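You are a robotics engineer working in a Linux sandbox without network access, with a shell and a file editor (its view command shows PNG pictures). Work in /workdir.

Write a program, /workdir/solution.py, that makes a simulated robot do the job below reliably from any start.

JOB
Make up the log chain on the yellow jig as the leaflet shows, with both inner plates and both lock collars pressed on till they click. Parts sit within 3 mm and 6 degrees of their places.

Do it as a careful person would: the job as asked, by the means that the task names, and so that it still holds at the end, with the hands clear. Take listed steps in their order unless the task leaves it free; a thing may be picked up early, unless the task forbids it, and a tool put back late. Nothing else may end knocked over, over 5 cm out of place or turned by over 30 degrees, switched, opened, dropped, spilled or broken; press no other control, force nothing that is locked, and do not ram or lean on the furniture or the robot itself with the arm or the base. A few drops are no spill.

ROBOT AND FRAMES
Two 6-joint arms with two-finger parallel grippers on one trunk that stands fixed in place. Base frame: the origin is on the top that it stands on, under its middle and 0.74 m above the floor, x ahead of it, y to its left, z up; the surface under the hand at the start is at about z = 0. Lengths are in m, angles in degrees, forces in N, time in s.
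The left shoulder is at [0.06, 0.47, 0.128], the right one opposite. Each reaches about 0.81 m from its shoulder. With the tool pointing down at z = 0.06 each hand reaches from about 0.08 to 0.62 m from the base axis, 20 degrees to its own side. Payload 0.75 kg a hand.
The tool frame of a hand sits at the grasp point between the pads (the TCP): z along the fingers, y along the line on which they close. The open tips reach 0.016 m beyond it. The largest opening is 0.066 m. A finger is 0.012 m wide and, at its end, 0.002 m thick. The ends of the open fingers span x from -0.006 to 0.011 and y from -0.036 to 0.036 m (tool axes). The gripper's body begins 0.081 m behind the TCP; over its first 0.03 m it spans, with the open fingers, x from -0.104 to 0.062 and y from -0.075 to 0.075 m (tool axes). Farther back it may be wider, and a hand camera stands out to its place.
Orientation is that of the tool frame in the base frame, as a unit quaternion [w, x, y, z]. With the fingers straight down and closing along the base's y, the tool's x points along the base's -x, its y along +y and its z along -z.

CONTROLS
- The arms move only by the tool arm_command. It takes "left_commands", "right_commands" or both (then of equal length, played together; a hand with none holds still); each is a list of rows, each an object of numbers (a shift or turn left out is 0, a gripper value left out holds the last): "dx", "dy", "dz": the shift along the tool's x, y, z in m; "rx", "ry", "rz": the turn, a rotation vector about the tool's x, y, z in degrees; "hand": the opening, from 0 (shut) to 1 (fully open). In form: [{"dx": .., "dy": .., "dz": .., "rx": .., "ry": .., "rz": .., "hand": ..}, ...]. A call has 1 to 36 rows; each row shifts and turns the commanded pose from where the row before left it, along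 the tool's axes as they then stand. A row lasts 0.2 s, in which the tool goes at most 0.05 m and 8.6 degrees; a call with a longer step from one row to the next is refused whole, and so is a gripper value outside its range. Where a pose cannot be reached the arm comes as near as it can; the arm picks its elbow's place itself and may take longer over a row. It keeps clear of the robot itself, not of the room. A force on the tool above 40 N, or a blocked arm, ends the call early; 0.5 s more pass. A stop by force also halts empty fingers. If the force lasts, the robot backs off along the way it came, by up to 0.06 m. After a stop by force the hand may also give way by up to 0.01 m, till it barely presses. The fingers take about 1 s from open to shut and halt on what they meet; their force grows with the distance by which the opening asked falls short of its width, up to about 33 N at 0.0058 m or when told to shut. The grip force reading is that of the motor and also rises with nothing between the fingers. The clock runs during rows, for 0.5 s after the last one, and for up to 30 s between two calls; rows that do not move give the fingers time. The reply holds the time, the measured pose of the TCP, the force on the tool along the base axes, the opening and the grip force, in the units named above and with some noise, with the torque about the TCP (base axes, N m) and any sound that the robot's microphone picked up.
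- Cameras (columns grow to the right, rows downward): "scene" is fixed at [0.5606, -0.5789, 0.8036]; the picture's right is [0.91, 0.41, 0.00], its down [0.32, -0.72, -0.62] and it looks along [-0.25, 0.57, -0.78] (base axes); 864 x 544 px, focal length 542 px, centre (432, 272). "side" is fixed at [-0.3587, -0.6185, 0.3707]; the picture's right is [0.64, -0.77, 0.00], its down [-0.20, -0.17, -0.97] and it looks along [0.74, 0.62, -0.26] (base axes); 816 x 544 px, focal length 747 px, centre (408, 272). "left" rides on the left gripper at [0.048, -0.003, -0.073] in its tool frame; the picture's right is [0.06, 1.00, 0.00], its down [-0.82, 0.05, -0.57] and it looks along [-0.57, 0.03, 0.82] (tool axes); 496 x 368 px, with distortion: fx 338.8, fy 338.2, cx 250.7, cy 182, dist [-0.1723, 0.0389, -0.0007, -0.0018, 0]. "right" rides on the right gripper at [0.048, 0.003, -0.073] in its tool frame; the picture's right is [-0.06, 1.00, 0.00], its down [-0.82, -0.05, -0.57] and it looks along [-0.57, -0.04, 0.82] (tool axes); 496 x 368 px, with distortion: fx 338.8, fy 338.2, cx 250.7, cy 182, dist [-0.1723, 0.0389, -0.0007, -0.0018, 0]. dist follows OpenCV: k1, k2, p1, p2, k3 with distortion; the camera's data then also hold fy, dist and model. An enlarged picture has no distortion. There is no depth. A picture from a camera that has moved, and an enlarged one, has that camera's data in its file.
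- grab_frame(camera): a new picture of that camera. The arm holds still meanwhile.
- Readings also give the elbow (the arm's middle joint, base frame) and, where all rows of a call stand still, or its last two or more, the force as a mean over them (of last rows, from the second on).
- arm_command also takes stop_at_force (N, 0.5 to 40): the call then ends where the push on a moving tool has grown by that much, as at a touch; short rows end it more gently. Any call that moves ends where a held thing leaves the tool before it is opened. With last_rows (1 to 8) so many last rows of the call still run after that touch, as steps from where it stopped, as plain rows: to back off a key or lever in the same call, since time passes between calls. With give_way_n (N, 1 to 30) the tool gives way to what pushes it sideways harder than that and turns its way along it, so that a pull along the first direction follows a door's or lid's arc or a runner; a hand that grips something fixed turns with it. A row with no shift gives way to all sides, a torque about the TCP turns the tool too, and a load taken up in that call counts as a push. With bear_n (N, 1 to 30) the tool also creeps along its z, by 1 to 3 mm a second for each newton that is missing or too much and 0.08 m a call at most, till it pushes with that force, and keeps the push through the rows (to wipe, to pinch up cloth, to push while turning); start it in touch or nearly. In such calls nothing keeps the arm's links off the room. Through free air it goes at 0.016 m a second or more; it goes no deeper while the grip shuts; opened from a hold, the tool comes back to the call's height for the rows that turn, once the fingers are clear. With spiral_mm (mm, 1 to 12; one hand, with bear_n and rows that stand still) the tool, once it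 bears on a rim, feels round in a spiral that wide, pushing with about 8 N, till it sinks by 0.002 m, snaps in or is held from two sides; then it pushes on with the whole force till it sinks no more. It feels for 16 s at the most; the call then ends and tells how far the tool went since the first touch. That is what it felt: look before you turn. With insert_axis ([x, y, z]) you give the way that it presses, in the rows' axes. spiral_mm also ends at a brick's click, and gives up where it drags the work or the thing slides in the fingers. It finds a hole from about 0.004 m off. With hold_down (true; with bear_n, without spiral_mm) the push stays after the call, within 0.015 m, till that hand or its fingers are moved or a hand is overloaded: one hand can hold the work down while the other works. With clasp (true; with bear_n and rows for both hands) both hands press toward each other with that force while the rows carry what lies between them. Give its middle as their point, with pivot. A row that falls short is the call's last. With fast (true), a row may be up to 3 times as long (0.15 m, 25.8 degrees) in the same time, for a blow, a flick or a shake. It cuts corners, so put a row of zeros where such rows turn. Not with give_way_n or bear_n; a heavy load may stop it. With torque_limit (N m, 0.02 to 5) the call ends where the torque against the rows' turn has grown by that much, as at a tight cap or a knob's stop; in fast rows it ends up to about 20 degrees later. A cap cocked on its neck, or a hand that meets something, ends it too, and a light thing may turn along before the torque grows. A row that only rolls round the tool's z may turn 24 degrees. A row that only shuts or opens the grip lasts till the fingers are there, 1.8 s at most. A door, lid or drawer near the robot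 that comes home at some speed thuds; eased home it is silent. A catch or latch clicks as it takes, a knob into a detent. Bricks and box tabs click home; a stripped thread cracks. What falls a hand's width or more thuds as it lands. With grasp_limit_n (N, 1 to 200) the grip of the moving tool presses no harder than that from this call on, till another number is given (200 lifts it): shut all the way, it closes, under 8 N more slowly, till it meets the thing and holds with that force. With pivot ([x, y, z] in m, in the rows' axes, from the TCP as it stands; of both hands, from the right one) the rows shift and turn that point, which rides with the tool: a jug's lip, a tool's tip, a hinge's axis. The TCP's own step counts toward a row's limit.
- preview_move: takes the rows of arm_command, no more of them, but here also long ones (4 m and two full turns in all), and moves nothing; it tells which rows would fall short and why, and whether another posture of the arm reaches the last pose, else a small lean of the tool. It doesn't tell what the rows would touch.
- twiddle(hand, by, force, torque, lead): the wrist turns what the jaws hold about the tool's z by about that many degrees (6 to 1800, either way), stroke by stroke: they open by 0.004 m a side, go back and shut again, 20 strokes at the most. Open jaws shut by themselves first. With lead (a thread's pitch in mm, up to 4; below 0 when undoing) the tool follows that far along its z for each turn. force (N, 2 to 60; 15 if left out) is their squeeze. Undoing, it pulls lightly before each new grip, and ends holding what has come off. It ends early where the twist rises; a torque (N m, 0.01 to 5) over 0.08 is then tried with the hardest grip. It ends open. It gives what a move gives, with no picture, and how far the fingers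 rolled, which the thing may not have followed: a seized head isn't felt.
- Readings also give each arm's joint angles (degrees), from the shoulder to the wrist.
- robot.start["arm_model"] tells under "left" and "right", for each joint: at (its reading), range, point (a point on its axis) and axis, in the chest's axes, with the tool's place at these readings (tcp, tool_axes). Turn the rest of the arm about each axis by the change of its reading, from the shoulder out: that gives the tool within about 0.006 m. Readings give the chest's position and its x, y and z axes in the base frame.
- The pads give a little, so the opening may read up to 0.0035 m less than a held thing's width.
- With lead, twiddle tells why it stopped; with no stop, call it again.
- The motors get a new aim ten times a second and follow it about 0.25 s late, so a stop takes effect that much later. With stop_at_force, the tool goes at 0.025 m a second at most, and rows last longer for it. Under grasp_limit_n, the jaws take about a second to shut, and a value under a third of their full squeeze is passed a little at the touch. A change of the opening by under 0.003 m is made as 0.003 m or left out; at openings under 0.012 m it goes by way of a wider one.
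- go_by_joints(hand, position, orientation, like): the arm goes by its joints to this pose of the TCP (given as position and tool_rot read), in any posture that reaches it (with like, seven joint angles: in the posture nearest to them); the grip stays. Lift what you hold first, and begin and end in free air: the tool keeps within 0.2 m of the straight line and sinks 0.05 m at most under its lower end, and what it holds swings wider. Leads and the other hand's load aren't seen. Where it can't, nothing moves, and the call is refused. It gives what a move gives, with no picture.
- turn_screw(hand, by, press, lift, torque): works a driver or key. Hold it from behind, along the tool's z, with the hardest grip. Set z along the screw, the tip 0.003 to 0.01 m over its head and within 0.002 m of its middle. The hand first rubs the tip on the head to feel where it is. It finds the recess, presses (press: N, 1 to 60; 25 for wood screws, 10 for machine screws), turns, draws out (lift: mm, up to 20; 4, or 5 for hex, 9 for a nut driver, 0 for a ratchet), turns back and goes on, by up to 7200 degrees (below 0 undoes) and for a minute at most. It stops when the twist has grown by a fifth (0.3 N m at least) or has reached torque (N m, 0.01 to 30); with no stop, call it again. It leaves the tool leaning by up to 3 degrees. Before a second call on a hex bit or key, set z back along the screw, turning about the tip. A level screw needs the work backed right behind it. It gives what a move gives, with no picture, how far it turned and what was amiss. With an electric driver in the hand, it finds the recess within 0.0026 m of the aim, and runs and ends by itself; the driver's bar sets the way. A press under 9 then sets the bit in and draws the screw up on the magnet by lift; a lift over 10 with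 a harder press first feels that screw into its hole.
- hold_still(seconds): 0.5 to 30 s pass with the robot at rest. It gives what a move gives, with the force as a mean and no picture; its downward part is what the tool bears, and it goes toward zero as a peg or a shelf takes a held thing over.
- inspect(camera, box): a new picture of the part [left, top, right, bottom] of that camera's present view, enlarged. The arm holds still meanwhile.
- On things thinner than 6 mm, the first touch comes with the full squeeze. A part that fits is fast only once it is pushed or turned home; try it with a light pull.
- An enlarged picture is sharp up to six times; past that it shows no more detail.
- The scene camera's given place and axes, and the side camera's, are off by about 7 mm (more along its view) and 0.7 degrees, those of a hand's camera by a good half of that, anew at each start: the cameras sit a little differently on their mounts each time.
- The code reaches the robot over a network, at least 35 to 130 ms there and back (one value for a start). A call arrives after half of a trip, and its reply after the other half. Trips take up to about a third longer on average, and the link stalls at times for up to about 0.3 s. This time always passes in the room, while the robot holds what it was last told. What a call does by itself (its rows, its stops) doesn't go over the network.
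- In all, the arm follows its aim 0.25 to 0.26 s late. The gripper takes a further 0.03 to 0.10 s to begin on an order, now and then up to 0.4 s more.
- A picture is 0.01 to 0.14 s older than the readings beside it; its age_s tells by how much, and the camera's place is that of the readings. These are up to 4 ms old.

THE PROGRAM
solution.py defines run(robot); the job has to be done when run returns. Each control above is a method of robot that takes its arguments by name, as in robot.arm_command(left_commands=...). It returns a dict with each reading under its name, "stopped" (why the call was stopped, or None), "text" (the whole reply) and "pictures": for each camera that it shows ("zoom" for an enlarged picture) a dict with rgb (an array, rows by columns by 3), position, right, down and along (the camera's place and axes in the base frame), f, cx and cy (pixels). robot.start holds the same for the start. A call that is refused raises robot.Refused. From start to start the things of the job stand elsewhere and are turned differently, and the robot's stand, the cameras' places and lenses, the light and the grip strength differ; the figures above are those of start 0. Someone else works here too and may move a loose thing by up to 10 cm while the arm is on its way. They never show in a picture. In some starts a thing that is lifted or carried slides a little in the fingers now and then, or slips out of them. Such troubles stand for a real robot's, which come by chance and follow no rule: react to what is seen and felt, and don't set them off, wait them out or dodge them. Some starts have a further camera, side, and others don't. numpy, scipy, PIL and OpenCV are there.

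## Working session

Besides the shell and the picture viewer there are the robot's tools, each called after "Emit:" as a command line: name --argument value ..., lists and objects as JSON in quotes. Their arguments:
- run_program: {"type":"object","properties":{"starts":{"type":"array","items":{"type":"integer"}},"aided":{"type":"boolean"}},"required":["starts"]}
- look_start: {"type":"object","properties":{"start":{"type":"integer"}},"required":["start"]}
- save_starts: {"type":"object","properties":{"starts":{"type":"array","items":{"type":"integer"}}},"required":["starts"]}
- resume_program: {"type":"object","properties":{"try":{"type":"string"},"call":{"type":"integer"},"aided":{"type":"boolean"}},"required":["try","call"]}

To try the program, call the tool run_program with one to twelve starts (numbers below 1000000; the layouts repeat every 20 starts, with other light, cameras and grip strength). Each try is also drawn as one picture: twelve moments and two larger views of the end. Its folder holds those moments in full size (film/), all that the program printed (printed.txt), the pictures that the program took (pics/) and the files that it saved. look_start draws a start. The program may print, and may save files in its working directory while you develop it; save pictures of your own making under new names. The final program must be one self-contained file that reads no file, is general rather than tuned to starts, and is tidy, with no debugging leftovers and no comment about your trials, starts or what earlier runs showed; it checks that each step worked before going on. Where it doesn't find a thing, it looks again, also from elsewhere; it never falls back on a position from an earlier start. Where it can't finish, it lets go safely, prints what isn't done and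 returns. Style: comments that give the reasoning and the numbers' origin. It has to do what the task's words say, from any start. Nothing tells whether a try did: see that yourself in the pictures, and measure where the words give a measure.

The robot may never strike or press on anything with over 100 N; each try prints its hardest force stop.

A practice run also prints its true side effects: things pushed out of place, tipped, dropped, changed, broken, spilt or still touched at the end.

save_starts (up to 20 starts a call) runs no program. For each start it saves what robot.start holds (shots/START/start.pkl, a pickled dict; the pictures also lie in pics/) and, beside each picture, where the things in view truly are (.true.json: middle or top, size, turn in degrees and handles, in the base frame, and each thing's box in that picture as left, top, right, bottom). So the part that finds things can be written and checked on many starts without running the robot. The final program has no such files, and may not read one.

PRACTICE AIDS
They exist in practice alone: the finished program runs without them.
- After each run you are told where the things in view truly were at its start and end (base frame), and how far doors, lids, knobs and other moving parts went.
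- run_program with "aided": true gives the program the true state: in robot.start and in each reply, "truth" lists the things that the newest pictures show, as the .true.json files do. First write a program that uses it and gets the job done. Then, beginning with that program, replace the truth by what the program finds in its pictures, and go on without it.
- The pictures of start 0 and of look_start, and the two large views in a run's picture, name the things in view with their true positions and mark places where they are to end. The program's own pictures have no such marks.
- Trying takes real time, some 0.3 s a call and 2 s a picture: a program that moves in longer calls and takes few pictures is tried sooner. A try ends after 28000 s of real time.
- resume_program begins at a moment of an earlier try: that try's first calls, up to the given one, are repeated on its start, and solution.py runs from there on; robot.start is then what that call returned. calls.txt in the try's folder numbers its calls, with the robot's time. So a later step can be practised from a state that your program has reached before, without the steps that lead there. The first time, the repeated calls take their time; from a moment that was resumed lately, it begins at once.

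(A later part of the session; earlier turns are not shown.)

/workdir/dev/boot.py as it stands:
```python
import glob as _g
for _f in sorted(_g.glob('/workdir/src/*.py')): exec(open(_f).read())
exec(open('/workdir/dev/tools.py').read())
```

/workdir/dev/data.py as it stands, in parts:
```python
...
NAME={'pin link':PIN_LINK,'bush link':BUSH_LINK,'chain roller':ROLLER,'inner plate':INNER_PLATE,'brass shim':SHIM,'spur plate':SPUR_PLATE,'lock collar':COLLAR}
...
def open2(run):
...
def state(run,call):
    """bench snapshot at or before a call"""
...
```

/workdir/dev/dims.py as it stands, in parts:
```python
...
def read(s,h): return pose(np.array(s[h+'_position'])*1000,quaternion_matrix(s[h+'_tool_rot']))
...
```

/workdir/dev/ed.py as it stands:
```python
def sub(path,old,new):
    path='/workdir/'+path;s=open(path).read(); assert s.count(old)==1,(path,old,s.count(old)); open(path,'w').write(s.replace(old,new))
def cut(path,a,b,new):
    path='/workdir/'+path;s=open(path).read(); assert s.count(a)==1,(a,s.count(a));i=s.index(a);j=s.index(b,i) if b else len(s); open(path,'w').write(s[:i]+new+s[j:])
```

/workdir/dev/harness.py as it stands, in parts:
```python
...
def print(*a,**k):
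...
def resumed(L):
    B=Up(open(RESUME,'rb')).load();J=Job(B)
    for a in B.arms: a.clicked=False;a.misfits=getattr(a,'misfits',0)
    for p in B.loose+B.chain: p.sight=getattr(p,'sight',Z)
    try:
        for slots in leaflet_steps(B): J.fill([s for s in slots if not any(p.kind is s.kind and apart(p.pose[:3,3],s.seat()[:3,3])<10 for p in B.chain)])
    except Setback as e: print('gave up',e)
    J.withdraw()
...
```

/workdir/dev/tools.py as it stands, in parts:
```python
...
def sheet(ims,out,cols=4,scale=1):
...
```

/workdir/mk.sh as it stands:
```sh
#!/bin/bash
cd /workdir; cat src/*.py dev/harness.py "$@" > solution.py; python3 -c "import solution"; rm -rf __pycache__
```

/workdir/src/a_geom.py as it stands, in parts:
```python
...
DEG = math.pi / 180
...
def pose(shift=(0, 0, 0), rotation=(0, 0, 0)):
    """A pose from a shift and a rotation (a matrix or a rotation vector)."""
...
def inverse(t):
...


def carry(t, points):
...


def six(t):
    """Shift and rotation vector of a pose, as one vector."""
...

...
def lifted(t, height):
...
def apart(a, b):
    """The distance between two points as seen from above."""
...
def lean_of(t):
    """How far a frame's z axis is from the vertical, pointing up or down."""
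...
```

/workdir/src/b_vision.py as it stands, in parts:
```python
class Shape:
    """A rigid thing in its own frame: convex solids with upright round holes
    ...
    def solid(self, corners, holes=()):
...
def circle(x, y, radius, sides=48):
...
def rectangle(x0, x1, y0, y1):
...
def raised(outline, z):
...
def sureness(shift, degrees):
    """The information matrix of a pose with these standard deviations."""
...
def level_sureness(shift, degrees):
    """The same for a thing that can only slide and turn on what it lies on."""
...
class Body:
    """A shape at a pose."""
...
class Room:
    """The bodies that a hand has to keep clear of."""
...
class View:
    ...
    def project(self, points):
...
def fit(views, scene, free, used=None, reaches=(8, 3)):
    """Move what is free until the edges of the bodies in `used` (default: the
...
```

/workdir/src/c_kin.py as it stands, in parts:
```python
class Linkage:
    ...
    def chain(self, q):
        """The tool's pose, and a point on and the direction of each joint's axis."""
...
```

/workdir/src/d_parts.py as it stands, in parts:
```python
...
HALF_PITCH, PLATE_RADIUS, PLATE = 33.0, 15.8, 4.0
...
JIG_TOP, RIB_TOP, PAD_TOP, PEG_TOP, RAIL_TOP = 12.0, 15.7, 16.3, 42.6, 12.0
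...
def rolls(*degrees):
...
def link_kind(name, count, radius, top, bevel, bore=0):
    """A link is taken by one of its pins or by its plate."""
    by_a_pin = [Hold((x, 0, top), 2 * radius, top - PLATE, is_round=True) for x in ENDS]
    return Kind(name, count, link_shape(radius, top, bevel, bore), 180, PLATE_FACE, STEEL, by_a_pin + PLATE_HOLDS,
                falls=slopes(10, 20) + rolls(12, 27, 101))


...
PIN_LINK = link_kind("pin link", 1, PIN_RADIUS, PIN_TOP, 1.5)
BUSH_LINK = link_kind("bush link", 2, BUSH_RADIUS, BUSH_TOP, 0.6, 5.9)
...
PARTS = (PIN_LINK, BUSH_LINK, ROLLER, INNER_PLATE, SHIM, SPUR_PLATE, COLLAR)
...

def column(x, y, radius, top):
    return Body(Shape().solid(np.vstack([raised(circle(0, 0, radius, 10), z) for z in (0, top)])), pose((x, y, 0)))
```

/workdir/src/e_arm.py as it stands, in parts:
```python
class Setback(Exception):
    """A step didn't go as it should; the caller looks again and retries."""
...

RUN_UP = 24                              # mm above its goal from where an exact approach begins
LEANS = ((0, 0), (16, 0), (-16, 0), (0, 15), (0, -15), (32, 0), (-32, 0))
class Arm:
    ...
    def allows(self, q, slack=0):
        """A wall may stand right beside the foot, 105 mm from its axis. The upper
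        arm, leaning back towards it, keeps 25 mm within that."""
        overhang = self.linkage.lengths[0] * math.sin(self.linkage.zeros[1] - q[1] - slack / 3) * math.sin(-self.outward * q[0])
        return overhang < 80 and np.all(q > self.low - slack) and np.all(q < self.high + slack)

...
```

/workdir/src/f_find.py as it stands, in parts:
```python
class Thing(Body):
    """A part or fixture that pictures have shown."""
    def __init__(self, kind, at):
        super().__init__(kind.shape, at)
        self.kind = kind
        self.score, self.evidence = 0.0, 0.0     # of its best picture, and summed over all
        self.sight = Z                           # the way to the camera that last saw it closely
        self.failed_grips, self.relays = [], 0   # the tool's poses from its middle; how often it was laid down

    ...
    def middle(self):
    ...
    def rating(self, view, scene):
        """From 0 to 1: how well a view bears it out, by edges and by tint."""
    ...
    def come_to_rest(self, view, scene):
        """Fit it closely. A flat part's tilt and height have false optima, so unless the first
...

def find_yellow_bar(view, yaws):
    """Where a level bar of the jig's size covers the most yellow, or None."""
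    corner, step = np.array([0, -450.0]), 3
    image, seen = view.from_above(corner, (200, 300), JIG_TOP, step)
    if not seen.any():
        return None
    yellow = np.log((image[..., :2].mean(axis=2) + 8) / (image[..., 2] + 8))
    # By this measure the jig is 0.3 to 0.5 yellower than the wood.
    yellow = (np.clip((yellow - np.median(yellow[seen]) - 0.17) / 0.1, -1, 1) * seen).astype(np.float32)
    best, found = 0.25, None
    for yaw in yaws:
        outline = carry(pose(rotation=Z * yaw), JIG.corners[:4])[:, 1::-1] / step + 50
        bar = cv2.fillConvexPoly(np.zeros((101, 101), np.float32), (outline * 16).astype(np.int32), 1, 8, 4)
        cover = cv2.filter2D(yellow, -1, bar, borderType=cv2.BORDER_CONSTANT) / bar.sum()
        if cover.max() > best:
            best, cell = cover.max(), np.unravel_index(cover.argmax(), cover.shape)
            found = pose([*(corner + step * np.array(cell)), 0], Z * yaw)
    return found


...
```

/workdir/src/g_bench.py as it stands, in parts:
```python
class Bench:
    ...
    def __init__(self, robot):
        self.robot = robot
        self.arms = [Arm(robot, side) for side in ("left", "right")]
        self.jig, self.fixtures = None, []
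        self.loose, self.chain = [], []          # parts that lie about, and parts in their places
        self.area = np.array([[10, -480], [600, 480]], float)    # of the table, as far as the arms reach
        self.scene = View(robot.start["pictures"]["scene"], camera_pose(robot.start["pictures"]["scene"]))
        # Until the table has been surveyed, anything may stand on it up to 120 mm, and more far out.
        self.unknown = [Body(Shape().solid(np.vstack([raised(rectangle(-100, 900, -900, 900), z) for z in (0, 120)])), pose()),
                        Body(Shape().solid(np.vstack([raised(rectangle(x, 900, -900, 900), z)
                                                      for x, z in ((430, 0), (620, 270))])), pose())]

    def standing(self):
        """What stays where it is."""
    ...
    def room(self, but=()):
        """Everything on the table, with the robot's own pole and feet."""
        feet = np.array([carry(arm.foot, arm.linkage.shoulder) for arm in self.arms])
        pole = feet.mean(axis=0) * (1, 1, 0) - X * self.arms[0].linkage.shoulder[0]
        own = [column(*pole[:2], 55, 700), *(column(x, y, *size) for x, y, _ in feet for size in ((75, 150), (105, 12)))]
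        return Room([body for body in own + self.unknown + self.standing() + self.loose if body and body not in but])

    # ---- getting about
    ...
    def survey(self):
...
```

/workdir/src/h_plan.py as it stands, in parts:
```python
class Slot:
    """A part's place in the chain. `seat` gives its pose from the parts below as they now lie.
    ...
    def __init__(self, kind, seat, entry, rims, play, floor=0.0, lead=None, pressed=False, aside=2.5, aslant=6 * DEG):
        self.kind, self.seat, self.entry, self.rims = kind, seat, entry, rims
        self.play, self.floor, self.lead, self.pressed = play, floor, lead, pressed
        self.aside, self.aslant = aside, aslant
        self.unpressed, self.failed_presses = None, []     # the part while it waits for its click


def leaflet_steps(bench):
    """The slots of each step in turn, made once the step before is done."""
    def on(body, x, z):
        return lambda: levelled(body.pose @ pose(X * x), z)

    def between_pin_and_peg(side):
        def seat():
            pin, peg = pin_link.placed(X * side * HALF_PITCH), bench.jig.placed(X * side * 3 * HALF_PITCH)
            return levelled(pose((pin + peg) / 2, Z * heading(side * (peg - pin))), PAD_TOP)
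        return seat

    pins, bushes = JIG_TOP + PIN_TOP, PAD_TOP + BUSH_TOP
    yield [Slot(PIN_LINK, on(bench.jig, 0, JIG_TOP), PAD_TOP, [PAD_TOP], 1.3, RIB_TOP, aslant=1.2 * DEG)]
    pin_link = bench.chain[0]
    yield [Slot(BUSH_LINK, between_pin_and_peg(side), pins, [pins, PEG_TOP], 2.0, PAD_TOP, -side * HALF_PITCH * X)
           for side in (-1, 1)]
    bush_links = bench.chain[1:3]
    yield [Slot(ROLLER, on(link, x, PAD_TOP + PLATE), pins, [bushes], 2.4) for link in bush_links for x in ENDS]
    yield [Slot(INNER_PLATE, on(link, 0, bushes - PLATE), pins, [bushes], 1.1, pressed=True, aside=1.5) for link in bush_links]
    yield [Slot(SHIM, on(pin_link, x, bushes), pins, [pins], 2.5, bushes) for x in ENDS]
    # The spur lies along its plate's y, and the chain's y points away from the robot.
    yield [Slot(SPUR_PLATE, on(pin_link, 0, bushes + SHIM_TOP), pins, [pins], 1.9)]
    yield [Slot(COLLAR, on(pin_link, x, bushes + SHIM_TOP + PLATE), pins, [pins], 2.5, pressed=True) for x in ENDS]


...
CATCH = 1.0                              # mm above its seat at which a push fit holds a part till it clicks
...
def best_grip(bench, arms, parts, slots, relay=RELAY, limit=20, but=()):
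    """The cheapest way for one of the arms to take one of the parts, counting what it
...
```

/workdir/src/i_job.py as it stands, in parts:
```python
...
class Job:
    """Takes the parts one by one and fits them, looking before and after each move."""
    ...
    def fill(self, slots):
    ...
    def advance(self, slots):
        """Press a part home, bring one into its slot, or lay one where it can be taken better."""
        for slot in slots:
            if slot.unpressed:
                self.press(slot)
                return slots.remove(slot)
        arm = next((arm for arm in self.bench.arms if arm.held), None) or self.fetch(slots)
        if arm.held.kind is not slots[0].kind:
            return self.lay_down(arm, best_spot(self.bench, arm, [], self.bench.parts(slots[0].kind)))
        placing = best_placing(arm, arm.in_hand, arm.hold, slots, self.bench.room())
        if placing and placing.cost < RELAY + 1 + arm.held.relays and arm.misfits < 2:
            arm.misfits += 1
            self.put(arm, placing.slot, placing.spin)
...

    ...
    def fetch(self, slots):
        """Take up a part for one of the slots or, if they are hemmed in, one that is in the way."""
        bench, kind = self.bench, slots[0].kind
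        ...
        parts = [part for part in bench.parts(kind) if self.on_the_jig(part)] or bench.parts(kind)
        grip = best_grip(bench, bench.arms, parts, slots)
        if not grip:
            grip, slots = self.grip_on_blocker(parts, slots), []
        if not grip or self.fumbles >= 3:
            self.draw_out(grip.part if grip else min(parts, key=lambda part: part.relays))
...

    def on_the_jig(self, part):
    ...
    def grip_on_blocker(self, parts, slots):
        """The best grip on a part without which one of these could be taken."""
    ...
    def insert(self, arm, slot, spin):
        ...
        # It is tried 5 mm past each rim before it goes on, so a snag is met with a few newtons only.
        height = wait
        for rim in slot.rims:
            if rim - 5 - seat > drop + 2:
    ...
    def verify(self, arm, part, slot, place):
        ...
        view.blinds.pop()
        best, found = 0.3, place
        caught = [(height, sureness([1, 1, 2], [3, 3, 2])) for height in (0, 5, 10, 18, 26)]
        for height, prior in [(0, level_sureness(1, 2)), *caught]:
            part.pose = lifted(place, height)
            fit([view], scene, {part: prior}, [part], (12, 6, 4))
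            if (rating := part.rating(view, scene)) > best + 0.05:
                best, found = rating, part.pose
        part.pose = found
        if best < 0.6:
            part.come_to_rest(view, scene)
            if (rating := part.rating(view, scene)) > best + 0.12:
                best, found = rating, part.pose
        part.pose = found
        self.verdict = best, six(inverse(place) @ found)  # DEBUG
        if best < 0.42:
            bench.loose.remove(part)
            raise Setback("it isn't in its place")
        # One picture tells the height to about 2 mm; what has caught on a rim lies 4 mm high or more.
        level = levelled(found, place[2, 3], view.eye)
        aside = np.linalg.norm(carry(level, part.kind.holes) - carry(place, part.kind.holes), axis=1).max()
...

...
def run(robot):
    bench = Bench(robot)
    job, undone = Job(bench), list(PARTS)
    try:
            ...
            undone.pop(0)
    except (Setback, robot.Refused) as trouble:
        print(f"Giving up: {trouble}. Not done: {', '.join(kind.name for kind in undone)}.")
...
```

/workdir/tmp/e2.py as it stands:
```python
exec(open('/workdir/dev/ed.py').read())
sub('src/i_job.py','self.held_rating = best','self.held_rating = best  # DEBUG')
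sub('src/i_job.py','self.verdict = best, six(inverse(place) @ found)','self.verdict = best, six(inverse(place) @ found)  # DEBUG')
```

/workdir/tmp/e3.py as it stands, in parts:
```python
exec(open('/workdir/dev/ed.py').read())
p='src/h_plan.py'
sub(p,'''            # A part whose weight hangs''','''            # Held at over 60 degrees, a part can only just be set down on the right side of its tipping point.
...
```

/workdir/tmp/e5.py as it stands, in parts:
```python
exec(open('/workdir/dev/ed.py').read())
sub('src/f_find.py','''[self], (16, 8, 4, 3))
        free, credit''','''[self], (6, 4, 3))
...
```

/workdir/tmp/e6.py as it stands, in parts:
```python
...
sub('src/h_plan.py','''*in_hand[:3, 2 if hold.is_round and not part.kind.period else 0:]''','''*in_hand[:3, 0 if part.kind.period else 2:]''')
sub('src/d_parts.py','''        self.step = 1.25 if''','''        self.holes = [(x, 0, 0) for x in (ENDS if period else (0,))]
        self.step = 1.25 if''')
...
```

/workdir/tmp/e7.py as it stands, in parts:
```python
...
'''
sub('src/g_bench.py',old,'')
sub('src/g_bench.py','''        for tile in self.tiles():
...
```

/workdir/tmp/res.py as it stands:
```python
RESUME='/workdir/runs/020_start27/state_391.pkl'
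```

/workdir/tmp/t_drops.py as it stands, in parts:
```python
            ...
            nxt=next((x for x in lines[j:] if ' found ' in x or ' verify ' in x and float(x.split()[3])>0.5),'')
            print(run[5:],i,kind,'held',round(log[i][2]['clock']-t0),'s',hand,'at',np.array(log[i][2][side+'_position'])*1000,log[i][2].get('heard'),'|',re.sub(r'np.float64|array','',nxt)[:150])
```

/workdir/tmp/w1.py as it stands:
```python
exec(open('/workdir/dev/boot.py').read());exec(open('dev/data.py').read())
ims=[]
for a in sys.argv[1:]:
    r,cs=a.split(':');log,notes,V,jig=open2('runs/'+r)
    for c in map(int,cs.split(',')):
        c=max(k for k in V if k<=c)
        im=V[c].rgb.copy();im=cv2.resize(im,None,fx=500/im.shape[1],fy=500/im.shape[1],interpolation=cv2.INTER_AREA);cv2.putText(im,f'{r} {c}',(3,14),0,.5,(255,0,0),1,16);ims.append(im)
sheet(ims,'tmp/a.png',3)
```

View /workdir/tmp/a.png

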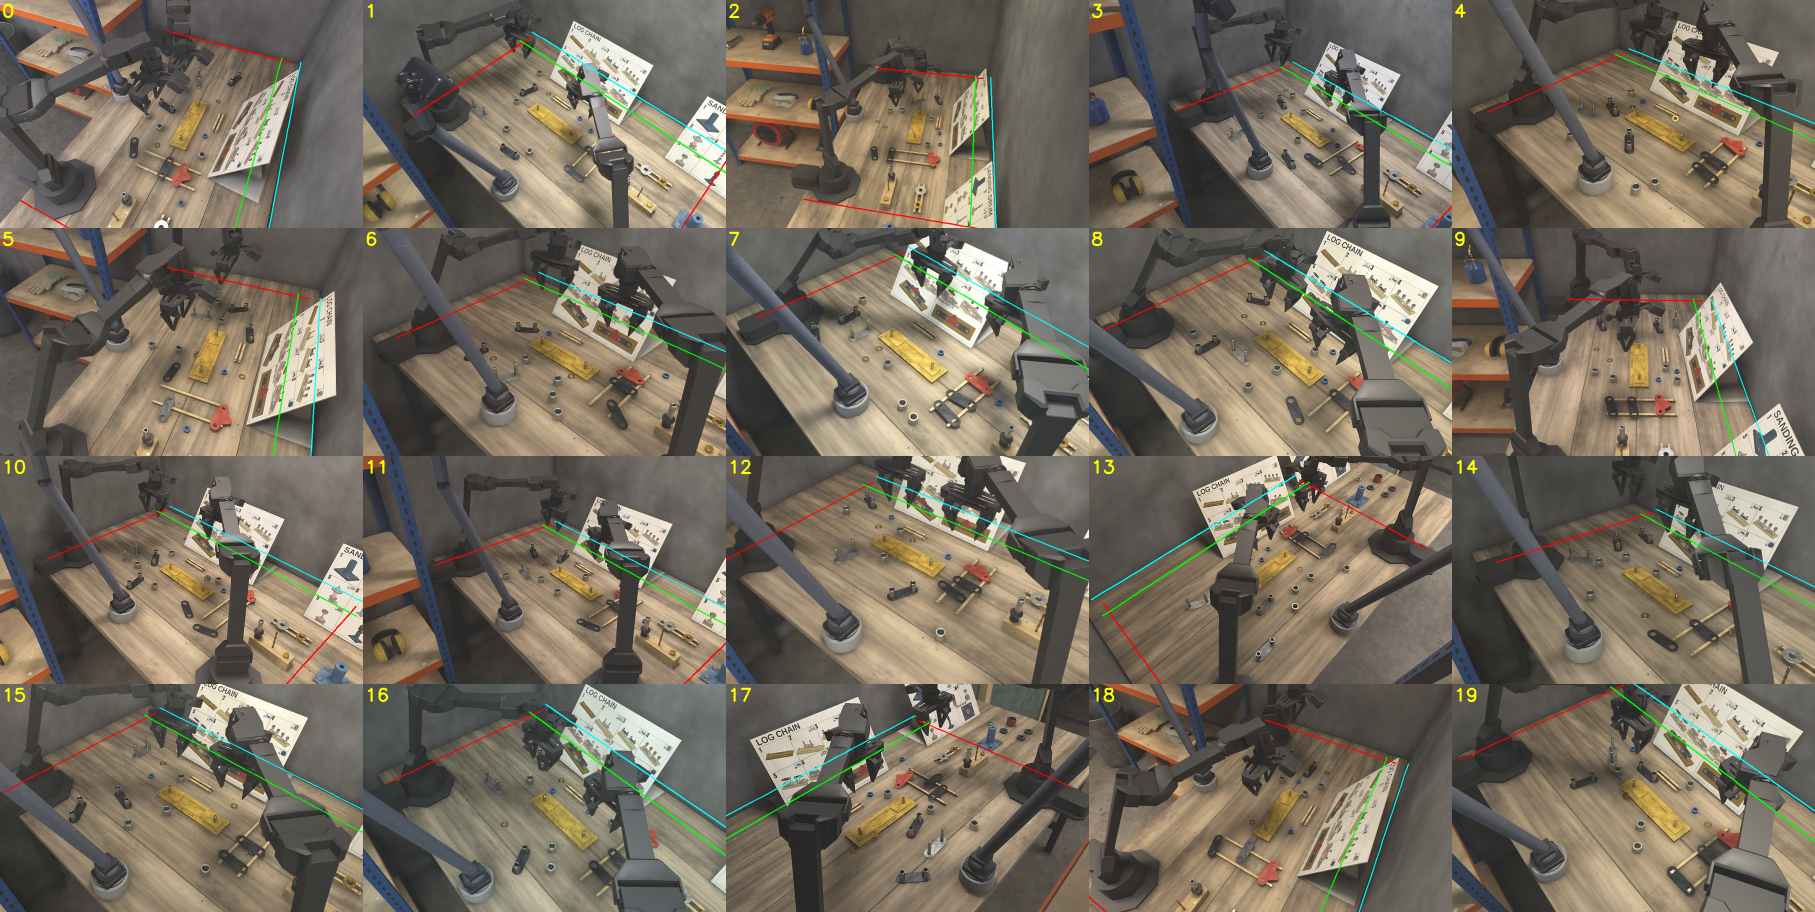

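```bash
cd /workdir; cp -r src old/src_022; cat > tmp/e1.py <<'E'
exec(open('/workdir/dev/ed.py').read())
sub('src/d_parts.py','''def column(x, y, radius, top):
    return Body(Shape().solid(np.vstack([raised(circle(0, 0, radius, 10), z) for z in (0, top)])), pose((x, y, 0)))
''','''def block(outline, top):
    return Body(Shape().solid(np.vstack([raised(outline, z) for z in (0, top)])), pose())
''')
sub('src/g_bench.py','''        """Everything on the table, with the robot's own pole and feet."""
''','''        """Everything on the table, with the robot's own pole and feet. A wall may stand right
        beside either foot, and one stands behind the leaflets, beyond the fingers' reach."""
''')
sub('src/g_bench.py','''        own = [column(*pole[:2], 55, 700), *(column(x, y, *size) for x, y, _ in feet for size in ((75, 150), (105, 12)))]
        return Room([body for body in own + self.unknown + self.standing() + self.loose if body and body not in but])
''','''        fixed = [block(circle(*pole[:2], 55, 10), 700), block(rectangle(730, 900, -900, 900), 700)]
        for arm, (x, y, _) in zip(self.arms, feet):
            fixed += [block(circle(x, y, 75, 10), 150), block(circle(x, y, FOOT, 10), 12),
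                      block(rectangle(-200, 900, y + arm.outward * FOOT, arm.outward * 900), 700)]
        return Room([body for body in fixed + self.unknown + self.standing() + self.loose if body and body not in but])
''')
sub('src/g_bench.py','''        self.unknown = [Body(Shape().solid(np.vstack([raised(rectangle(-100, 900, -900, 900), z) for z in (0, 120)])), pose()),
''','''        self.unknown = [block(rectangle(-100, 900, -900, 900), 120),
''')
sub('src/e_arm.py','''RUN_UP = 24 ''','''FOOT = 105                               # the radius of the plate that an arm stands on
RUN_UP = 24 ''')
sub('src/e_arm.py','''        """A wall may stand right beside the foot, 105 mm from its axis. The upper
        arm, leaning back towards it, keeps 25 mm within that."""''','''        """A wall may stand right beside the foot. The upper arm, leaning back towards it, keeps 25 mm off."""''')
sub('src/e_arm.py','return overhang < 80 and','return overhang < FOOT - 25 and')
sub('src/h_plan.py','''        self.unpressed, self.failed_presses = None, []     # the part while it waits for its click
''','''        self.unpressed, self.failed_presses = None, []     # the part while it waits for its click

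    def snags(self):
        """Poses in which a part may stick on its way down: level, or hanging askew by one hole."""
        seat = self.seat()
        askew = [pose(hole, Z * swing * DEG) @ pose(rotation=-Y * np.sign(hole[0]) * 13 * DEG) @ pose(np.negative(hole))
                 for swing in (0, -9, 9, -18, 18) for hole in self.kind.holes if self.kind.period]
        for change, height in itertools.product([pose(), *askew], np.arange(self.entry - seat[2, 3], 0, -6)):
            yield lifted(seat, height) @ change
''')
sub('src/i_job.py','''        caught = [(height, sureness([1, 1, 2], [3, 3, 2])) for height in (0, 5, 10, 18, 26)]
        for height, prior in [(0, level_sureness(1, 2)), *caught]:
            part.pose = lifted(place, height)
            fit([view], scene, {part: prior}, [part], (12, 6, 4))
            if (rating := part.rating(view, scene)) > best + 0.05:
                best, found = rating, part.pose
        part.pose = found
        if best < 0.6:
            part.come_to_rest(view, scene)
            if (rating := part.rating(view, scene)) > best + 0.12:
                best, found = rating, part.pose
        part.pose = found
''','''        caught = [(height, sureness([1, 1, 2], [3, 3, 2])) for height in (0, 5, 10, 18, 26)]
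        for height, prior in [(0, level_sureness(1, 2)), *caught]:
            part.pose = lifted(place, height)
            fit([view], scene, {part: prior}, [part], (12, 6, 4))
            if (rating := part.rating(view, scene)) > best + 0.05:
                best, found = rating, part.pose
        # Farther from its place it needs clearly the better rating, as some poses fit by chance.
        for start in [found, *slot.snags()]:
            if best < 0.6:
                part.pose = start
                if start is found:
                    part.come_to_rest(view, scene)
                else:
                    fit([view], scene, {part: sureness(3, 5)}, [part], (24, 12, 6, 4))
                if (rating := part.rating(view, scene)) > max(best + 0.12, 0.45):
                    best, found = rating, part.pose
        part.pose = found
''')
E
python3 tmp/e1.py; grep -n "column" src/*.py dev/*.py; sed -n 1,30p tmp/t_close.py; cat tmp/mk_close.py
```

```text
src/b_vision.py:331:    columns = {thing: slice(6 * i, 6 * i + 6) for i, thing in enumerate(free)}
src/b_vision.py:345:                slope[:, columns[view]] = -np.c_[pull, np.cross(local, pull)]
src/b_vision.py:348:                slope[:, columns[body]] = np.c_[own, np.cross(points, own)]
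src/b_vision.py:364:            thing.pose = thing.pose @ pose(step[columns[thing]][:3], step[columns[thing]][3:])
src/e_arm.py:14:    axes = np.column_stack([picture["right"], picture["down"], picture["along"]])
import sys,time
exec(open('/workdir/dev/boot.py').read());exec(open('dev/data.py').read())
K={k.name:k for k in PARTS+FIXTURES}
def bench_of(c):
    B=Bench.__new__(Bench);B.arms=[];B.jig=Body(JIG,c['jig']);B.fixtures=[Thing(K[k],p) for k,p in c['fix']];B.chain=[Thing(K[k],p) for k,p in c['chain']];B.loose=[]
    for k,p,s,e in c['loose']: t=Thing(K[k],p);t.score,t.evidence=s,e;B.loose.append(t)
    v=View(dict(c['pic'],rgb=cv2.imdecode(c['pic']['rgb'],1)),c['pose'],c['table']);v.blinds=[Body(finger_shape(round(c['gap'],1)),c['tool'])]
    B.close_view=lambda *a:v
    return B,v
def one(c):
    B,v=bench_of(c);part=B.loose[c['target']];m0=part.middle.copy();l0=lean_of(part.pose)/DEG;t=time.process_time();before=list(B.loose)
    try: B.look_closely(part,1,1);ok=True
    except Setback: ok=False
    t=time.process_time()-t;s=''
    near=[p for p in B.loose if p is part or p not in before]
    tr=min([(apart(T[1],m0),T) for T in c['truth'] if T[0]==part.kind.name],key=lambda x:x[0],default=None)
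    flag=not ok
    for p in near:
        T=min([T for T in c['truth'] if T[0]==p.kind.name],key=lambda T:apart(T[1],p.middle),default=None)
        mid=middle(p.kind,p.pose);l=lean_of(p.pose)/DEG
        if T is None: s+=f' [{p.kind.name} FALSE? {p.middle.round()} {p.score%1:.2f}]';flag=True;continue
        tl=min(T[2],180-T[2]);d=mid-T[1]
        flag|=abs(d[2])>2.5 or abs(l-tl)>5 or np.hypot(*d[:2])>6
        s+=f' [{"" if p is part else "NEW "+p.kind.name} {p.score%1:.2f} d{d.round(1)} lean {l:.0f}/{tl:.0f}]'
    return flag,f"{c['run']}:{c['call']} {part.kind.name} was {m0.round()} l{l0:.0f} "+('' if ok else f'REJECT true {tr and (round(tr[0]),tr[1][1].round(),tr[1][2])}')+s+f' {t:.1f}s',t
if __name__=='__main__':
    C=pickle.load(open(sys.argv[1],'rb'))
    if len(sys.argv)>2: C=[c for c in C if any(f"{c['run']}:{c['call']}".startswith(a) for a in sys.argv[2:])]
    import multiprocessing as mp
    with mp.Pool(2) as P: R=P.map(one,C,4)
# collect all close looks of the aided runs into a test set
exec(open('/workdir/dev/boot.py').read());exec(open('dev/data.py').read())
out=[]
for run in sys.argv[2:]:
    log,notes,V,jig=open2(run);tr=open(run+'/trace.txt').read().split('\n')
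    if not any(r.get('truth') for _,_,r in log): continue
    tj=true_jig(sum((r.get('truth') or [] for _,_,r in log[:90]),[]));toB=jig.pose@inverse(tj)
    for c in [int(l.split()[0]) for l in tr if '  close [' in l]:
        B=state(run,c-1);v=V[c];prev=[n for n in notes if n[1]=='loose' and n[0]<c][-1]
        sn=max(k for k in (int(f.split('_')[-1][:-4]) for f in glob.glob(run+'/state_*.pkl')) if k<c)
        loose=[(k,p,s,e) for k,p,s,e in prev[2]] if prev[0]>sn else [(p.kind.name,p.pose,p.score,p.evidence) for p in B.loose]
        K={k.name:k for k in PARTS}
        if not loose: continue
        i=int(np.argmin([np.linalg.norm(v.project(carry(p,K[k].centre))-v.size/2) for k,p,s,e in loose]))
        T=[(NAME[t['name']].name,carry(toB,np.array(t['centre'])*1000),t['tilt'],t['yaw']) for t in log[c][2].get('truth',[]) if t['name'] in NAME]
        pic=dict(log[c][2]['pictures']['zoom']);pic['rgb']=cv2.imencode('.png',pic['rgb'])[1]
        gap=[n[5] for n in notes if n[0]==c and n[1]=='look'][0]
        out.append(dict(run=run[5:],call=c,pic=pic,pose=v.pose,table=v.table,tool=v.blinds[0].pose,gap=gap,jig=jig.pose,fix=[(f.kind.name,f.pose) for f in B.fixtures],chain=[(p.kind.name,p.pose) for p in B.chain],loose=loose,target=i,truth=T))
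    print(run,len(out),flush=True)
pickle.dump(out,open(sys.argv[1],'wb'))
```

```bash
cd /workdir; cat > tmp/e2.py <<'E'
exec(open('/workdir/dev/ed.py').read())
cut('src/i_job.py','''        best, found = 0.3, place
''','''        self.verdict = best''','''        best = part.find_over(view, scene, slot.snags())
        found = part.pose
''')
sub('src/f_find.py','''

def find_yellow_bar(''','''
    def find_over(self, view, scene, snags):
        """Fit it in its place, a little over it or in one of the poses in which it may
        have caught. Returns its rating."""
        place = self.pose
        best, found = 0.3, place
        caught = [(height, sureness([1, 1, 2], [3, 3, 2])) for height in (0, 5, 10, 18, 26)]
        for height, prior in [(0, level_sureness(1, 2)), *caught]:
            self.pose = lifted(place, height)
            fit([view], scene, {self: prior}, [self], (12, 6, 4))
            if (rating := self.rating(view, scene)) > best + 0.05:
                best, found = rating, self.pose
        # Farther off it needs clearly the better rating, as some of so many poses fit by chance.
        needed = max(best + 0.12, 0.45)
        for snag in [None, *snags]:
            if best >= 0.6:
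                break
            if snag is None:
                self.pose = found
                self.come_to_rest(view, scene)
            else:
                self.pose = snag
                fit([view], scene, {self: sureness(3, 5)}, [self], (24, 12, 6, 4))
            if (rating := self.rating(view, scene)) > needed:
                best, found, needed = rating, self.pose, rating
        self.pose = found
        return best


def find_yellow_bar(''')
E
python3 tmp/e2.py; cat > tmp/t_ver2.py <<'E'
exec(open('/workdir/dev/boot.py').read());exec(open('dev/data.py').read())
import time
def one(run):
    log,notes,V,jig=open2(run);out=[]
    for l in open(run+'/trace.txt'):
        if ' verify ' not in l: continue
        c=int(l.split()[0]);old=float(l.split()[3])
        if old>=0.6: continue
        B=state(run,c-1);v=V[c];n=[n for n in notes if n[0]==c and n[1]=='chain'][0]
        for b in v.blinds: b.pose=n[2]@inverse(v.pose)@b.pose
        v.pose=n[2]
        for p,(k,T) in zip(B.chain,n[3]): p.pose=T
        for slots in leaflet_steps(B):
            slots=[s for s in slots if not any(p.kind is s.kind and apart(p.pose[:3,3],s.seat()[:3,3])<10 for p in B.chain)]
            if slots: break
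        slot=min(slots,key=lambda s:np.linalg.norm(v.project(carry(s.seat(),s.kind.centre))-v.size/2))
        place=lifted(slot.seat(),CATCH*slot.pressed);part=Thing(slot.kind,place);t=time.time()
        r=part.find_over(v,B.standing(),slot.snags())
        T=[(t_['centre'][2]*1000,t_['tilt']) for t_ in log[c][2].get('truth',[]) if NAME.get(t_['name']) is slot.kind and t_['centre'][2]>0.02]
        out.append(f"{run[5:]}:{c} {slot.kind.name} old {old} new {r:.2f} d {six(inverse(place)@part.pose)[:3].round(1)} z {part.middle[2]:.0f} lean {lean_of(part.pose)/DEG:.0f} true {np.round(T).tolist()} {time.time()-t:.1f}s")
    return out
import multiprocessing as mp
with mp.Pool(2) as P:
    for o in P.imap(one,sorted(glob.glob('runs/022_*')+glob.glob('runs/020_*'))):
        for l in o: print(l)
E
OPENBLAS_NUM_THREADS=1 python3 tmp/t_ver2.py
```

```text
020_start24:282 inner plate old 0.59 new 0.59 d [-0.4  0.  -0. ] z 50 lean 0 true [[50.0, 0.0]] 1.9s
020_start27:157 bush link old 0.3 new 0.30 d [0. 0. 0.] z 34 lean 0 true [[33.0, 0.0]] 4.3s
020_start27:378 inner plate old 0.3 new 0.30 d [0. 0. 0.] z 50 lean 0 true [[49.0, 0.0]] 1.7s
020_start30:289 inner plate old 0.58 new 0.57 d [-0.3  0.1  0. ] z 50 lean 0 true [[50.0, 0.0]] 1.9s
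020_start34:265 inner plate old 0.58 new 0.58 d [ 0. -0.  0.] z 50 lean 0 true [[50.0, 0.0]] 2.0s
020_start35:312 inner plate old 0.59 new 0.59 d [-0.3  0.   0. ] z 50 lean 0 true [[50.0, 0.0]] 1.8s
020_start37:228 roller old 0.57 new 0.57 d [-0.   0.1 -0. ] z 34 lean 0 true [[33.0, 0.0], [33.0, 0.0], [33.0, 0.0]] 1.2s
020_start37:277 inner plate old 0.54 new 0.54 d [-0.2 -0.  -0. ] z 50 lean 0 true [[50.0, 0.0]] 1.8s
022_start42:234 roller old 0.3 new 0.30 d [0. 0. 0.] z 34 lean 0 true [] 1.1s
022_start42:463 shim old 0.3 new 0.30 d [0. 0. 0.] z 53 lean 0 true [] 0.9s
022_start43:222 bush link old 0.3 new 0.63 d [-3.2 -0.9 37.1] z 70 lean 16 true [[70.0, 16.0], [33.0, 0.0]] 0.9s
022_start43:300 bush link old 0.3 new 0.70 d [-0.3  0.3 37.4] z 71 lean 10 true [[71.0, 11.0], [33.0, 0.0]] 0.9s
022_start43:718 bush link old 0.3 new 0.30 d [0. 0. 0.] z 34 lean 0 true [[35.0, 3.0]] 4.4s
022_start44:198 bush link old 0.58 new 0.58 d [-0.1 -0.2 -0. ] z 34 lean 0 true [[33.0, 0.0]] 4.1s
022_start44:492 spur plate old 0.3 new 0.30 d [0. 0. 0.] z 55 lean 0 true [] 1.8s
022_start46:504 shim old 0.55 new 0.55 d [0.4 0.1 0. ] z 53 lean 0 true [[52.0, 0.0]] 0.2s
022_start46:525 shim old 0.3 new 0.30 d [0. 0. 0.] z 53 lean 0 true [[52.0, 0.0], [52.0, 180.0]] 0.9s
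022_start46:621 shim old 0.3 new 0.30 d [0. 0. 0.] z 53 lean 0 true [[52.0, 0.0]] 1.0s
022_start48:305 roller old 0.3 new 0.30 d [0. 0. 0.] z 34 lean 0 true [[33.0, 0.0]] 1.2s
022_start48:477 inner plate old 0.57 new 0.57 d [-0.2 -0.1  0. ] z 50 lean 0 true [[50.0, 0.0]] 1.7s
022_start48:634 spur plate old 0.3 new 0.30 d [0. 0. 0.] z 55 lean 0 true [] 1.7s
022_start49:180 bush link old 0.3 new 0.63 d [ 2.9  5.6 36.2] z 69 lean 17 true [[69.0, 17.0]] 0.9s
```

```bash
cd /workdir; sed -n '/def verify/,/def lay_down/p' src/i_job.py; grep -n "FOOT\|block(" src/*.py; awk '$1>=495 && $1<=640' runs/022_start46/trace.txt | sed 's/np.float64//g;s/array//g' | cut -c1-170 | grep -v ' settle\| gap \|in hand\|sight off\| chain ' | head -60; OPENBLAS_NUM_THREADS=1 python3 tmp/w1.py 022_start46:504,525,621 022_start47:9999
```

```text
    def verify(self, arm, part, slot, place):
        """See that the part lies in its place. If it doesn't, it is a loose part again."""
        bench, scene = self.bench, self.bench.standing()
        self.last_seen[part.kind] = place[:3, 3]
        part.pose = place
        bench.loose.append(part)
        view = bench.close_view(arm, part.middle, part.kind.radius + 35, arm.q)
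        view.blinds.append(part)
        self.check_chain(view)
        view.blinds.pop()
        best = part.find_over(view, scene, slot.snags())
        found = part.pose
        self.verdict = best, six(inverse(place) @ found)  # DEBUG
        if best < 0.42:
            bench.loose.remove(part)
            raise Setback("it isn't in its place")
        # One picture tells the height to about 2 mm; what has caught on a rim lies 4 mm high or more.
        level = levelled(found, place[2, 3], view.eye)
        aside = np.linalg.norm(carry(level, part.kind.holes) - carry(place, part.kind.holes), axis=1).max()
        if found[2, 3] - place[2, 3] > 3 or aside > slot.aside or lean_of(found) > slot.aslant:
            raise Setback("it hasn't gone home")
        part.pose = level
        bench.loose.remove(part)
        bench.chain.append(part)

    def lay_down(self, arm, tool):
src/d_parts.py:186:def block(outline, top):
src/e_arm.py:42:FOOT = 105                               # the radius of the plate that an arm stands on
src/e_arm.py:120:        return overhang < FOOT - 25 and np.all(q > self.low - slack) and np.all(q < self.high + slack)
src/g_bench.py:18:        self.unknown = [block(rectangle(-100, 900, -900, 900), 120),
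src/g_bench.py:38:        fixed = [block(circle(*pole[:2], 55, 10), 700), block(rectangle(730, 900, -900, 900), 700)]
src/g_bench.py:40:            fixed += [block(circle(x, y, 75, 10), 150), block(circle(x, y, FOOT, 10), 12),
src/g_bench.py:41:                      block(rectangle(-200, 900, y + arm.outward * FOOT, arm.outward * 900), 700)]
498 713s  lower short -0.66 miss 0.72 F [0.1 0.5 1.6]
500 716s  lower short -0.67 miss 1.08 F [-0.9  0.4  3.3]
504 720s  verify 0.55 [0.21 0.48 0.  ] [0.   0.   0.14]
504 720s === advance shim 1
508 729s  close [('shim', 0.78, 135.6, 206.3, 1.3, 0)]
512 737s  last look [-0.14  0.    0.57]
513 739s  lower short 1.11 miss 0.16 F [ 0.4  0.3 11.1]
516 742s placing ((0.26), ([303.,  64.,  51.]))
518 746s CHAOS drop shim [307.  62. 104.] 0.00
525 751s  verify 0.30 [0. 0. 0.] [0. 0. 0.]
525 751s !!! shim: it isn't in its place
525 751s === advance shim 1
543 774s  close [('shim', 0.75, 292.9, 82.8, 51.3, 1)]
543 774s found [(([293.,  83.,  51.]), 1, 1.75)]
543 774s grip None cpu 2.38
543 774s grip None cpu 2.43
547 781s  close [('shim', 0.74, 292.7, 82.8, 52.1, 1)]
547 781s !!! shim: it can't be taken where it lies
547 781s === advance shim 1
552 787s  close [('shim', (0.72), 292.9, 82.2, 50.7, 2)]
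552 787s grip None cpu 1.80
552 787s !!! shim: no grip is free after all
552 787s === advance shim 1
552 787s grip None cpu 2.41
552 787s grip None cpu 2.41
557 796s  close [('shim', (0.69), 292.8, 82.4, 50.8, 1)]
557 796s grip None cpu 2.26
557 796s draw shim [293.  82.  51.] 1 4.75 left lean 0 [-64.95 -37.5    0.  ] cpu 3.16
562 812s  lower short 1.63 miss 1.08 F [ 1.  -0.5 10.6]
565 821s  wiped [223.05  53.96  42.22]
569 823s  close [('shim', -0.25, 218.8, 68.8, 1.3, 0)]
569 823s !!! shim: it isn't where it was
569 823s === advance shim 1
572 829s  close [('shim', 0.72, 218.7, 68.4, 1.3, 0)]
577 838s  last look [ 0.27 -0.04  0.51]
581 844s  lower short 0.73 miss 0.38 F [-0.4  3.4  8.3]
584 846s placing ((0.0), ([303.,  63.,  51.]))
596 862s CHAOS drop shim [304.  59.  78.] 23.40
597 863s !!! shim: chaos
598 865s === advance shim 1
598 865s placing ((0.0), ([303.,  63.,  51.]))
612 889s CHAOS drop shim [309.  67.  88.] 1.30
621 895s  verify 0.30 [0. 0. 0.] [0. 0. 0.]
621 895s !!! shim: it isn't in its place
621 895s === advance shim 1
630 902s  close [('shim', 0.84, 351.7, 79.5, 1.3, 0)]
630 902s found [(([352.,  80.,   1.]), 0, 1.84)]
633 906s  close [('shim', 0.82, 352.1, 79.2, 1.3, 0)]
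637 913s  last look [-0.57  0.    0.86]
639 916s  lower short 0.96 miss 1.32 F [ 1.4 -0.3  8.8]
```

```bash
cd /workdir; awk '$1>=676' runs/022_start43/trace.txt | sed 's/np.float64//g;s/array//g' | cut -c1-170 | grep -v ' settle\| gap \|sight off' | head -40; cat > tmp/t_43.py <<'E'
exec(open('/workdir/dev/boot.py').read());exec(open('dev/data.py').read())
log,notes,V,jig=open2('runs/022_start43')
cs=[c for c in V if c>=718][:6];print(cs)
for t in log[cs[1]][2]['truth']: 
    if 'link' in t['name']: print(t)
sheet([cv2.resize(V[c].rgb,None,fx=500/V[c].rgb.shape[1],fy=500/V[c].rgb.shape[1],interpolation=cv2.INTER_AREA) for c in cs],'tmp/a.png',3)
E
OPENBLAS_NUM_THREADS=1 python3 tmp/t_43.py
```

```text
676 1049s  chain 0.58 [0.18 0.53] drift [-0.59 -0.2   0.29] [ 0.16 -0.09 -0.03]
678 1056s  chain 0.72 [0.28 0.59] drift [ 0.01 -0.31 -0.29] [0.02 0.04 0.01]
681 1062s  chain 0.69 [0.29 0.54] drift [-0.19 -0.16 -0.15] [ 0.02 -0.14  0.13]
682 1064s  lower short 6.79 miss 3.01 F [ 0.9 -1.9 11.1]
683 1068s  wiggle 3 at [ 3.81 -0.09  6.51] F [0.2 0.8 8.5]
684 1071s  wiggle 4.50 at [ 5.24 -0.28  5.97] F [ 1.9 -1.5  8.7]
684 1071s !!! bush link: it stops 6 mm short
685 1073s === advance bush link 1
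685 1073s placing ((2.33), ([303.,   6.,  16.]))
685 1073s spot [243. 100.  40.] 15 cpu 0.53
692 1086s  lower short 1.11 miss 1.78 F [-0.2  1.1  7.3]
694 1089s === advance bush link 1
697 1091s  close [('roller', 0.65, 224.3, 27.9, 13.5, 0), ('bush l', 0.7, 213.1, 82.2, 17.5, 0)]
701 1098s  last look [-0.7   0.58  0.77]
702 1102s  lower short -0.56 miss 0.52 F [ 1.1 -1.4  1.7]
705 1105s placing ((0.08), ([303.,   6.,  16.]))
708 1110s  chain 0.59 [0.27 0.57] drift [-0.64  0.07  0.25] [ 0.16 -0.02 -0.12]
710 1114s  chain 0.63 [0.32 0.67] drift [-0.35 -0.03  0.44] [ 0.28  0.04 -0.03]
711 1116s  lower short 7.00 miss 2.86 F [ 2.  -1.3  9.9]
713 1119s CHAOS drop bush link [301.  40. 100.] 0.00
718 1124s  chain 0.67 [0.19 0.63] drift [-0.79  0.35  0.52] [ 0.01 -0.08 -0.02]
718 1124s  verify 0.30 [0. 0. 0.] [0. 0. 0.]
718 1124s !!! bush link: it isn't in its place
718 1124s === advance bush link 1
800 1228s  close []
859 1324s !!! bush link: no bush link is to be seen
859 1324s !!! Giving up: no bush link is to be seen. Not done: bush link, roller, inner plate, shim, spur plate, lock collar.
860 1328s !!! real 2134 cpu 478
[718, 723, 728, 730, 735, 739]
{'name': 'pin link', 'centre': [0.301, 0.075, 0.043], 'size': [0.098, 0.032, 0.057], 'yaw': 85.0, 'tilt': 4, 'foot_top_z': [0.013, 0.073]}
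{'name': 'bush link', 'centre': [0.396, 0.085, 0.016], 'size': [0.098, 0.032, 0.035], 'yaw': -84.0, 'tilt': 125, 'foot_top_z': [-0.007, 0.04]}
{'name': 'bush link', 'centre': [0.304, 0.141, 0.035], 'size': [0.098, 0.032, 0.035], 'yaw': -91.0, 'tilt': 3, 'foot_top_z': [0.016, 0.055]}
```

View /workdir/tmp/a.png

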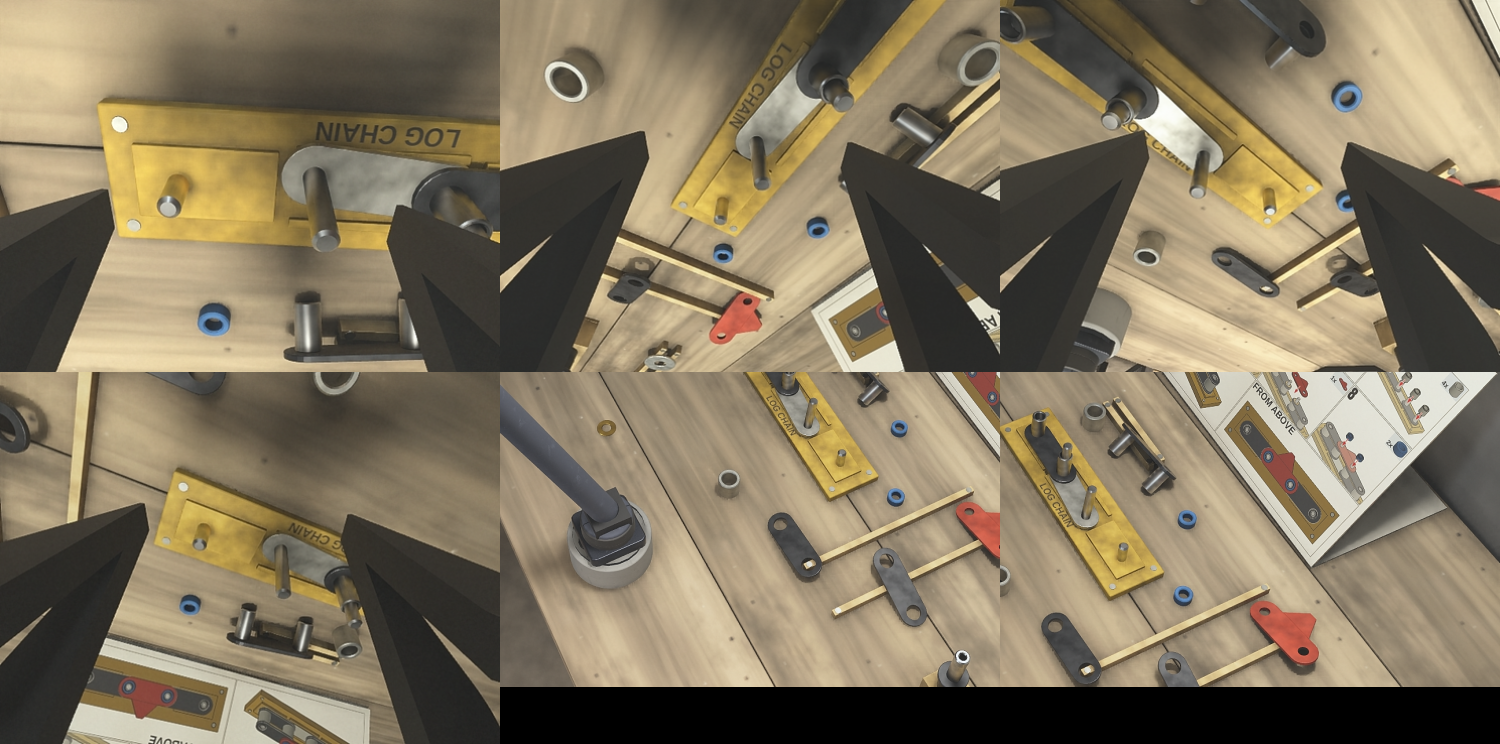

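```bash
cd /workdir; cat > tmp/e3.py <<'E'
exec(open('/workdir/dev/ed.py').read())
sub('src/d_parts.py','rolls(12, 27, 101))','rolls(12, 27, 101, 123))')
sub('src/h_plan.py','''        self.unpressed, self.failed_presses = None, []     # the part while it waits for its click
''','''        self.unpressed, self.failed_presses = None, []     # the part while it waits for its click
        self.descents = 0                                  # how often a part has been lowered into it
''')
cut('src/h_plan.py','''    yield [Slot(PIN_LINK''','''    bush_links =''','''    # The first two steps are done over if the chain has had to be taken apart.
    for _ in range(3):
        yield [Slot(PIN_LINK, on(bench.jig, 0, JIG_TOP), PAD_TOP, [PAD_TOP], 1.3, RIB_TOP, aslant=1.2 * DEG)]
        pin_link = bench.chain[0]
        yield [Slot(BUSH_LINK, between_pin_and_peg(side), pins, [pins, PEG_TOP], 2.0, PAD_TOP, -side * HALF_PITCH * X)
               for side in (-1, 1)]
        if bench.chain:
            break
    else:
        raise Setback("the bush links don't go on")
''')
sub('src/i_job.py','''        arm = next((arm for arm in self.bench.arms if arm.held), None) or self.fetch(slots)
''','''        if slots[0].kind is BUSH_LINK and sum(slot.descents for slot in slots) >= 4:
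            # The pin link lies loose in its pocket, and a link that snags on it can lift it on to a rib.
            self.bench.loose += self.bench.chain
            self.bench.chain.clear()
            return slots.clear()
        arm = next((arm for arm in self.bench.arms if arm.held), None) or self.fetch(slots)
''')
sub('src/i_job.py','''        height = wait
        for rim in slot.rims:''','''        height, slot.descents = wait, slot.descents + 1
        for rim in slot.rims:''')
sub('src/i_job.py','''        """Take up a part for one of the slots or, if they are hemmed in, one that is in the way."""''','''        """Take up a part for one of the slots, or one that is in the way: on the jig, or hemming those in."""''')
sub('src/i_job.py','''        grip = best_grip(bench, bench.arms, parts, slots)
        if not grip:
            grip, slots = self.grip_on_blocker(parts, slots), []
''','''        if strays := [part for part in bench.loose if part.kind is not kind and part.score > 1 and self.on_the_jig(part)]:
            parts, slots = strays[:1], []
        grip = best_grip(bench, bench.arms, parts, slots)
        if not grip:
            grip, slots = self.grip_on_blocker(parts, slots), []
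''')
cut('src/i_job.py','''    job, undone = Job(bench), list(PARTS)''','''    except (Setback, robot.Refused)''','''    job, undone = Job(bench), PARTS
    try:
        bench.survey()
        for slots in leaflet_steps(bench):
            undone = PARTS[PARTS.index(slots[0].kind):]
            job.fill(slots)
        undone = ()
''')
sub('src/f_find.py','''        self.score, self.evidence = 0.0, 0.0     # of its best picture, and summed over all
''','''        self.score, self.evidence = 0.0, 0.0     # of its best picture (1 more if close), and summed over all
''')
sub('dev/harness.py',"for slots in leaflet_steps(B): J.fill([s for s in slots if not any(p.kind is s.kind and apart(p.pose[:3,3],s.seat()[:3,3])<10 for p in B.chain)])","for slots in leaflet_steps(B): J.fill([s for s in slots if not any(p.kind is s.kind and apart(p.pose[:3,3],s.seat()[:3,3])<10 for p in B.chain)])")
E
python3 tmp/e3.py; ls runs/022_start43/state_*; echo "RESUME='/workdir/runs/022_start43/state_673.pkl'" > tmp/res.py; ./mk.sh tmp/res.py; tail -22 src/i_job.py
```

```text
runs/022_start43/state_148.pkl
runs/022_start43/state_175.pkl
runs/022_start43/state_197.pkl
runs/022_start43/state_222.pkl
runs/022_start43/state_287.pkl
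runs/022_start43/state_300.pkl
runs/022_start43/state_453.pkl
runs/022_start43/state_612.pkl
runs/022_start43/state_650.pkl
runs/022_start43/state_673.pkl
runs/022_start43/state_685.pkl
runs/022_start43/state_694.pkl
runs/022_start43/state_718.pkl
                    self.bench.park(arm)
                    break
                except Setback as trouble:
                    print(f"{arm.side} hand: {trouble}")


def run(robot):
    bench = Bench(robot)
    job, undone = Job(bench), PARTS
    try:
        bench.survey()
        for slots in leaflet_steps(bench):
            undone = PARTS[PARTS.index(slots[0].kind):]
            job.fill(slots)
        undone = ()
    except (Setback, robot.Refused) as trouble:
        print(f"Giving up: {trouble}. Not done: {', '.join(kind.name for kind in undone)}.")
    job.withdraw()
    if not undone:
        print("The chain is made up; both inner plates and both collars have clicked.")
```

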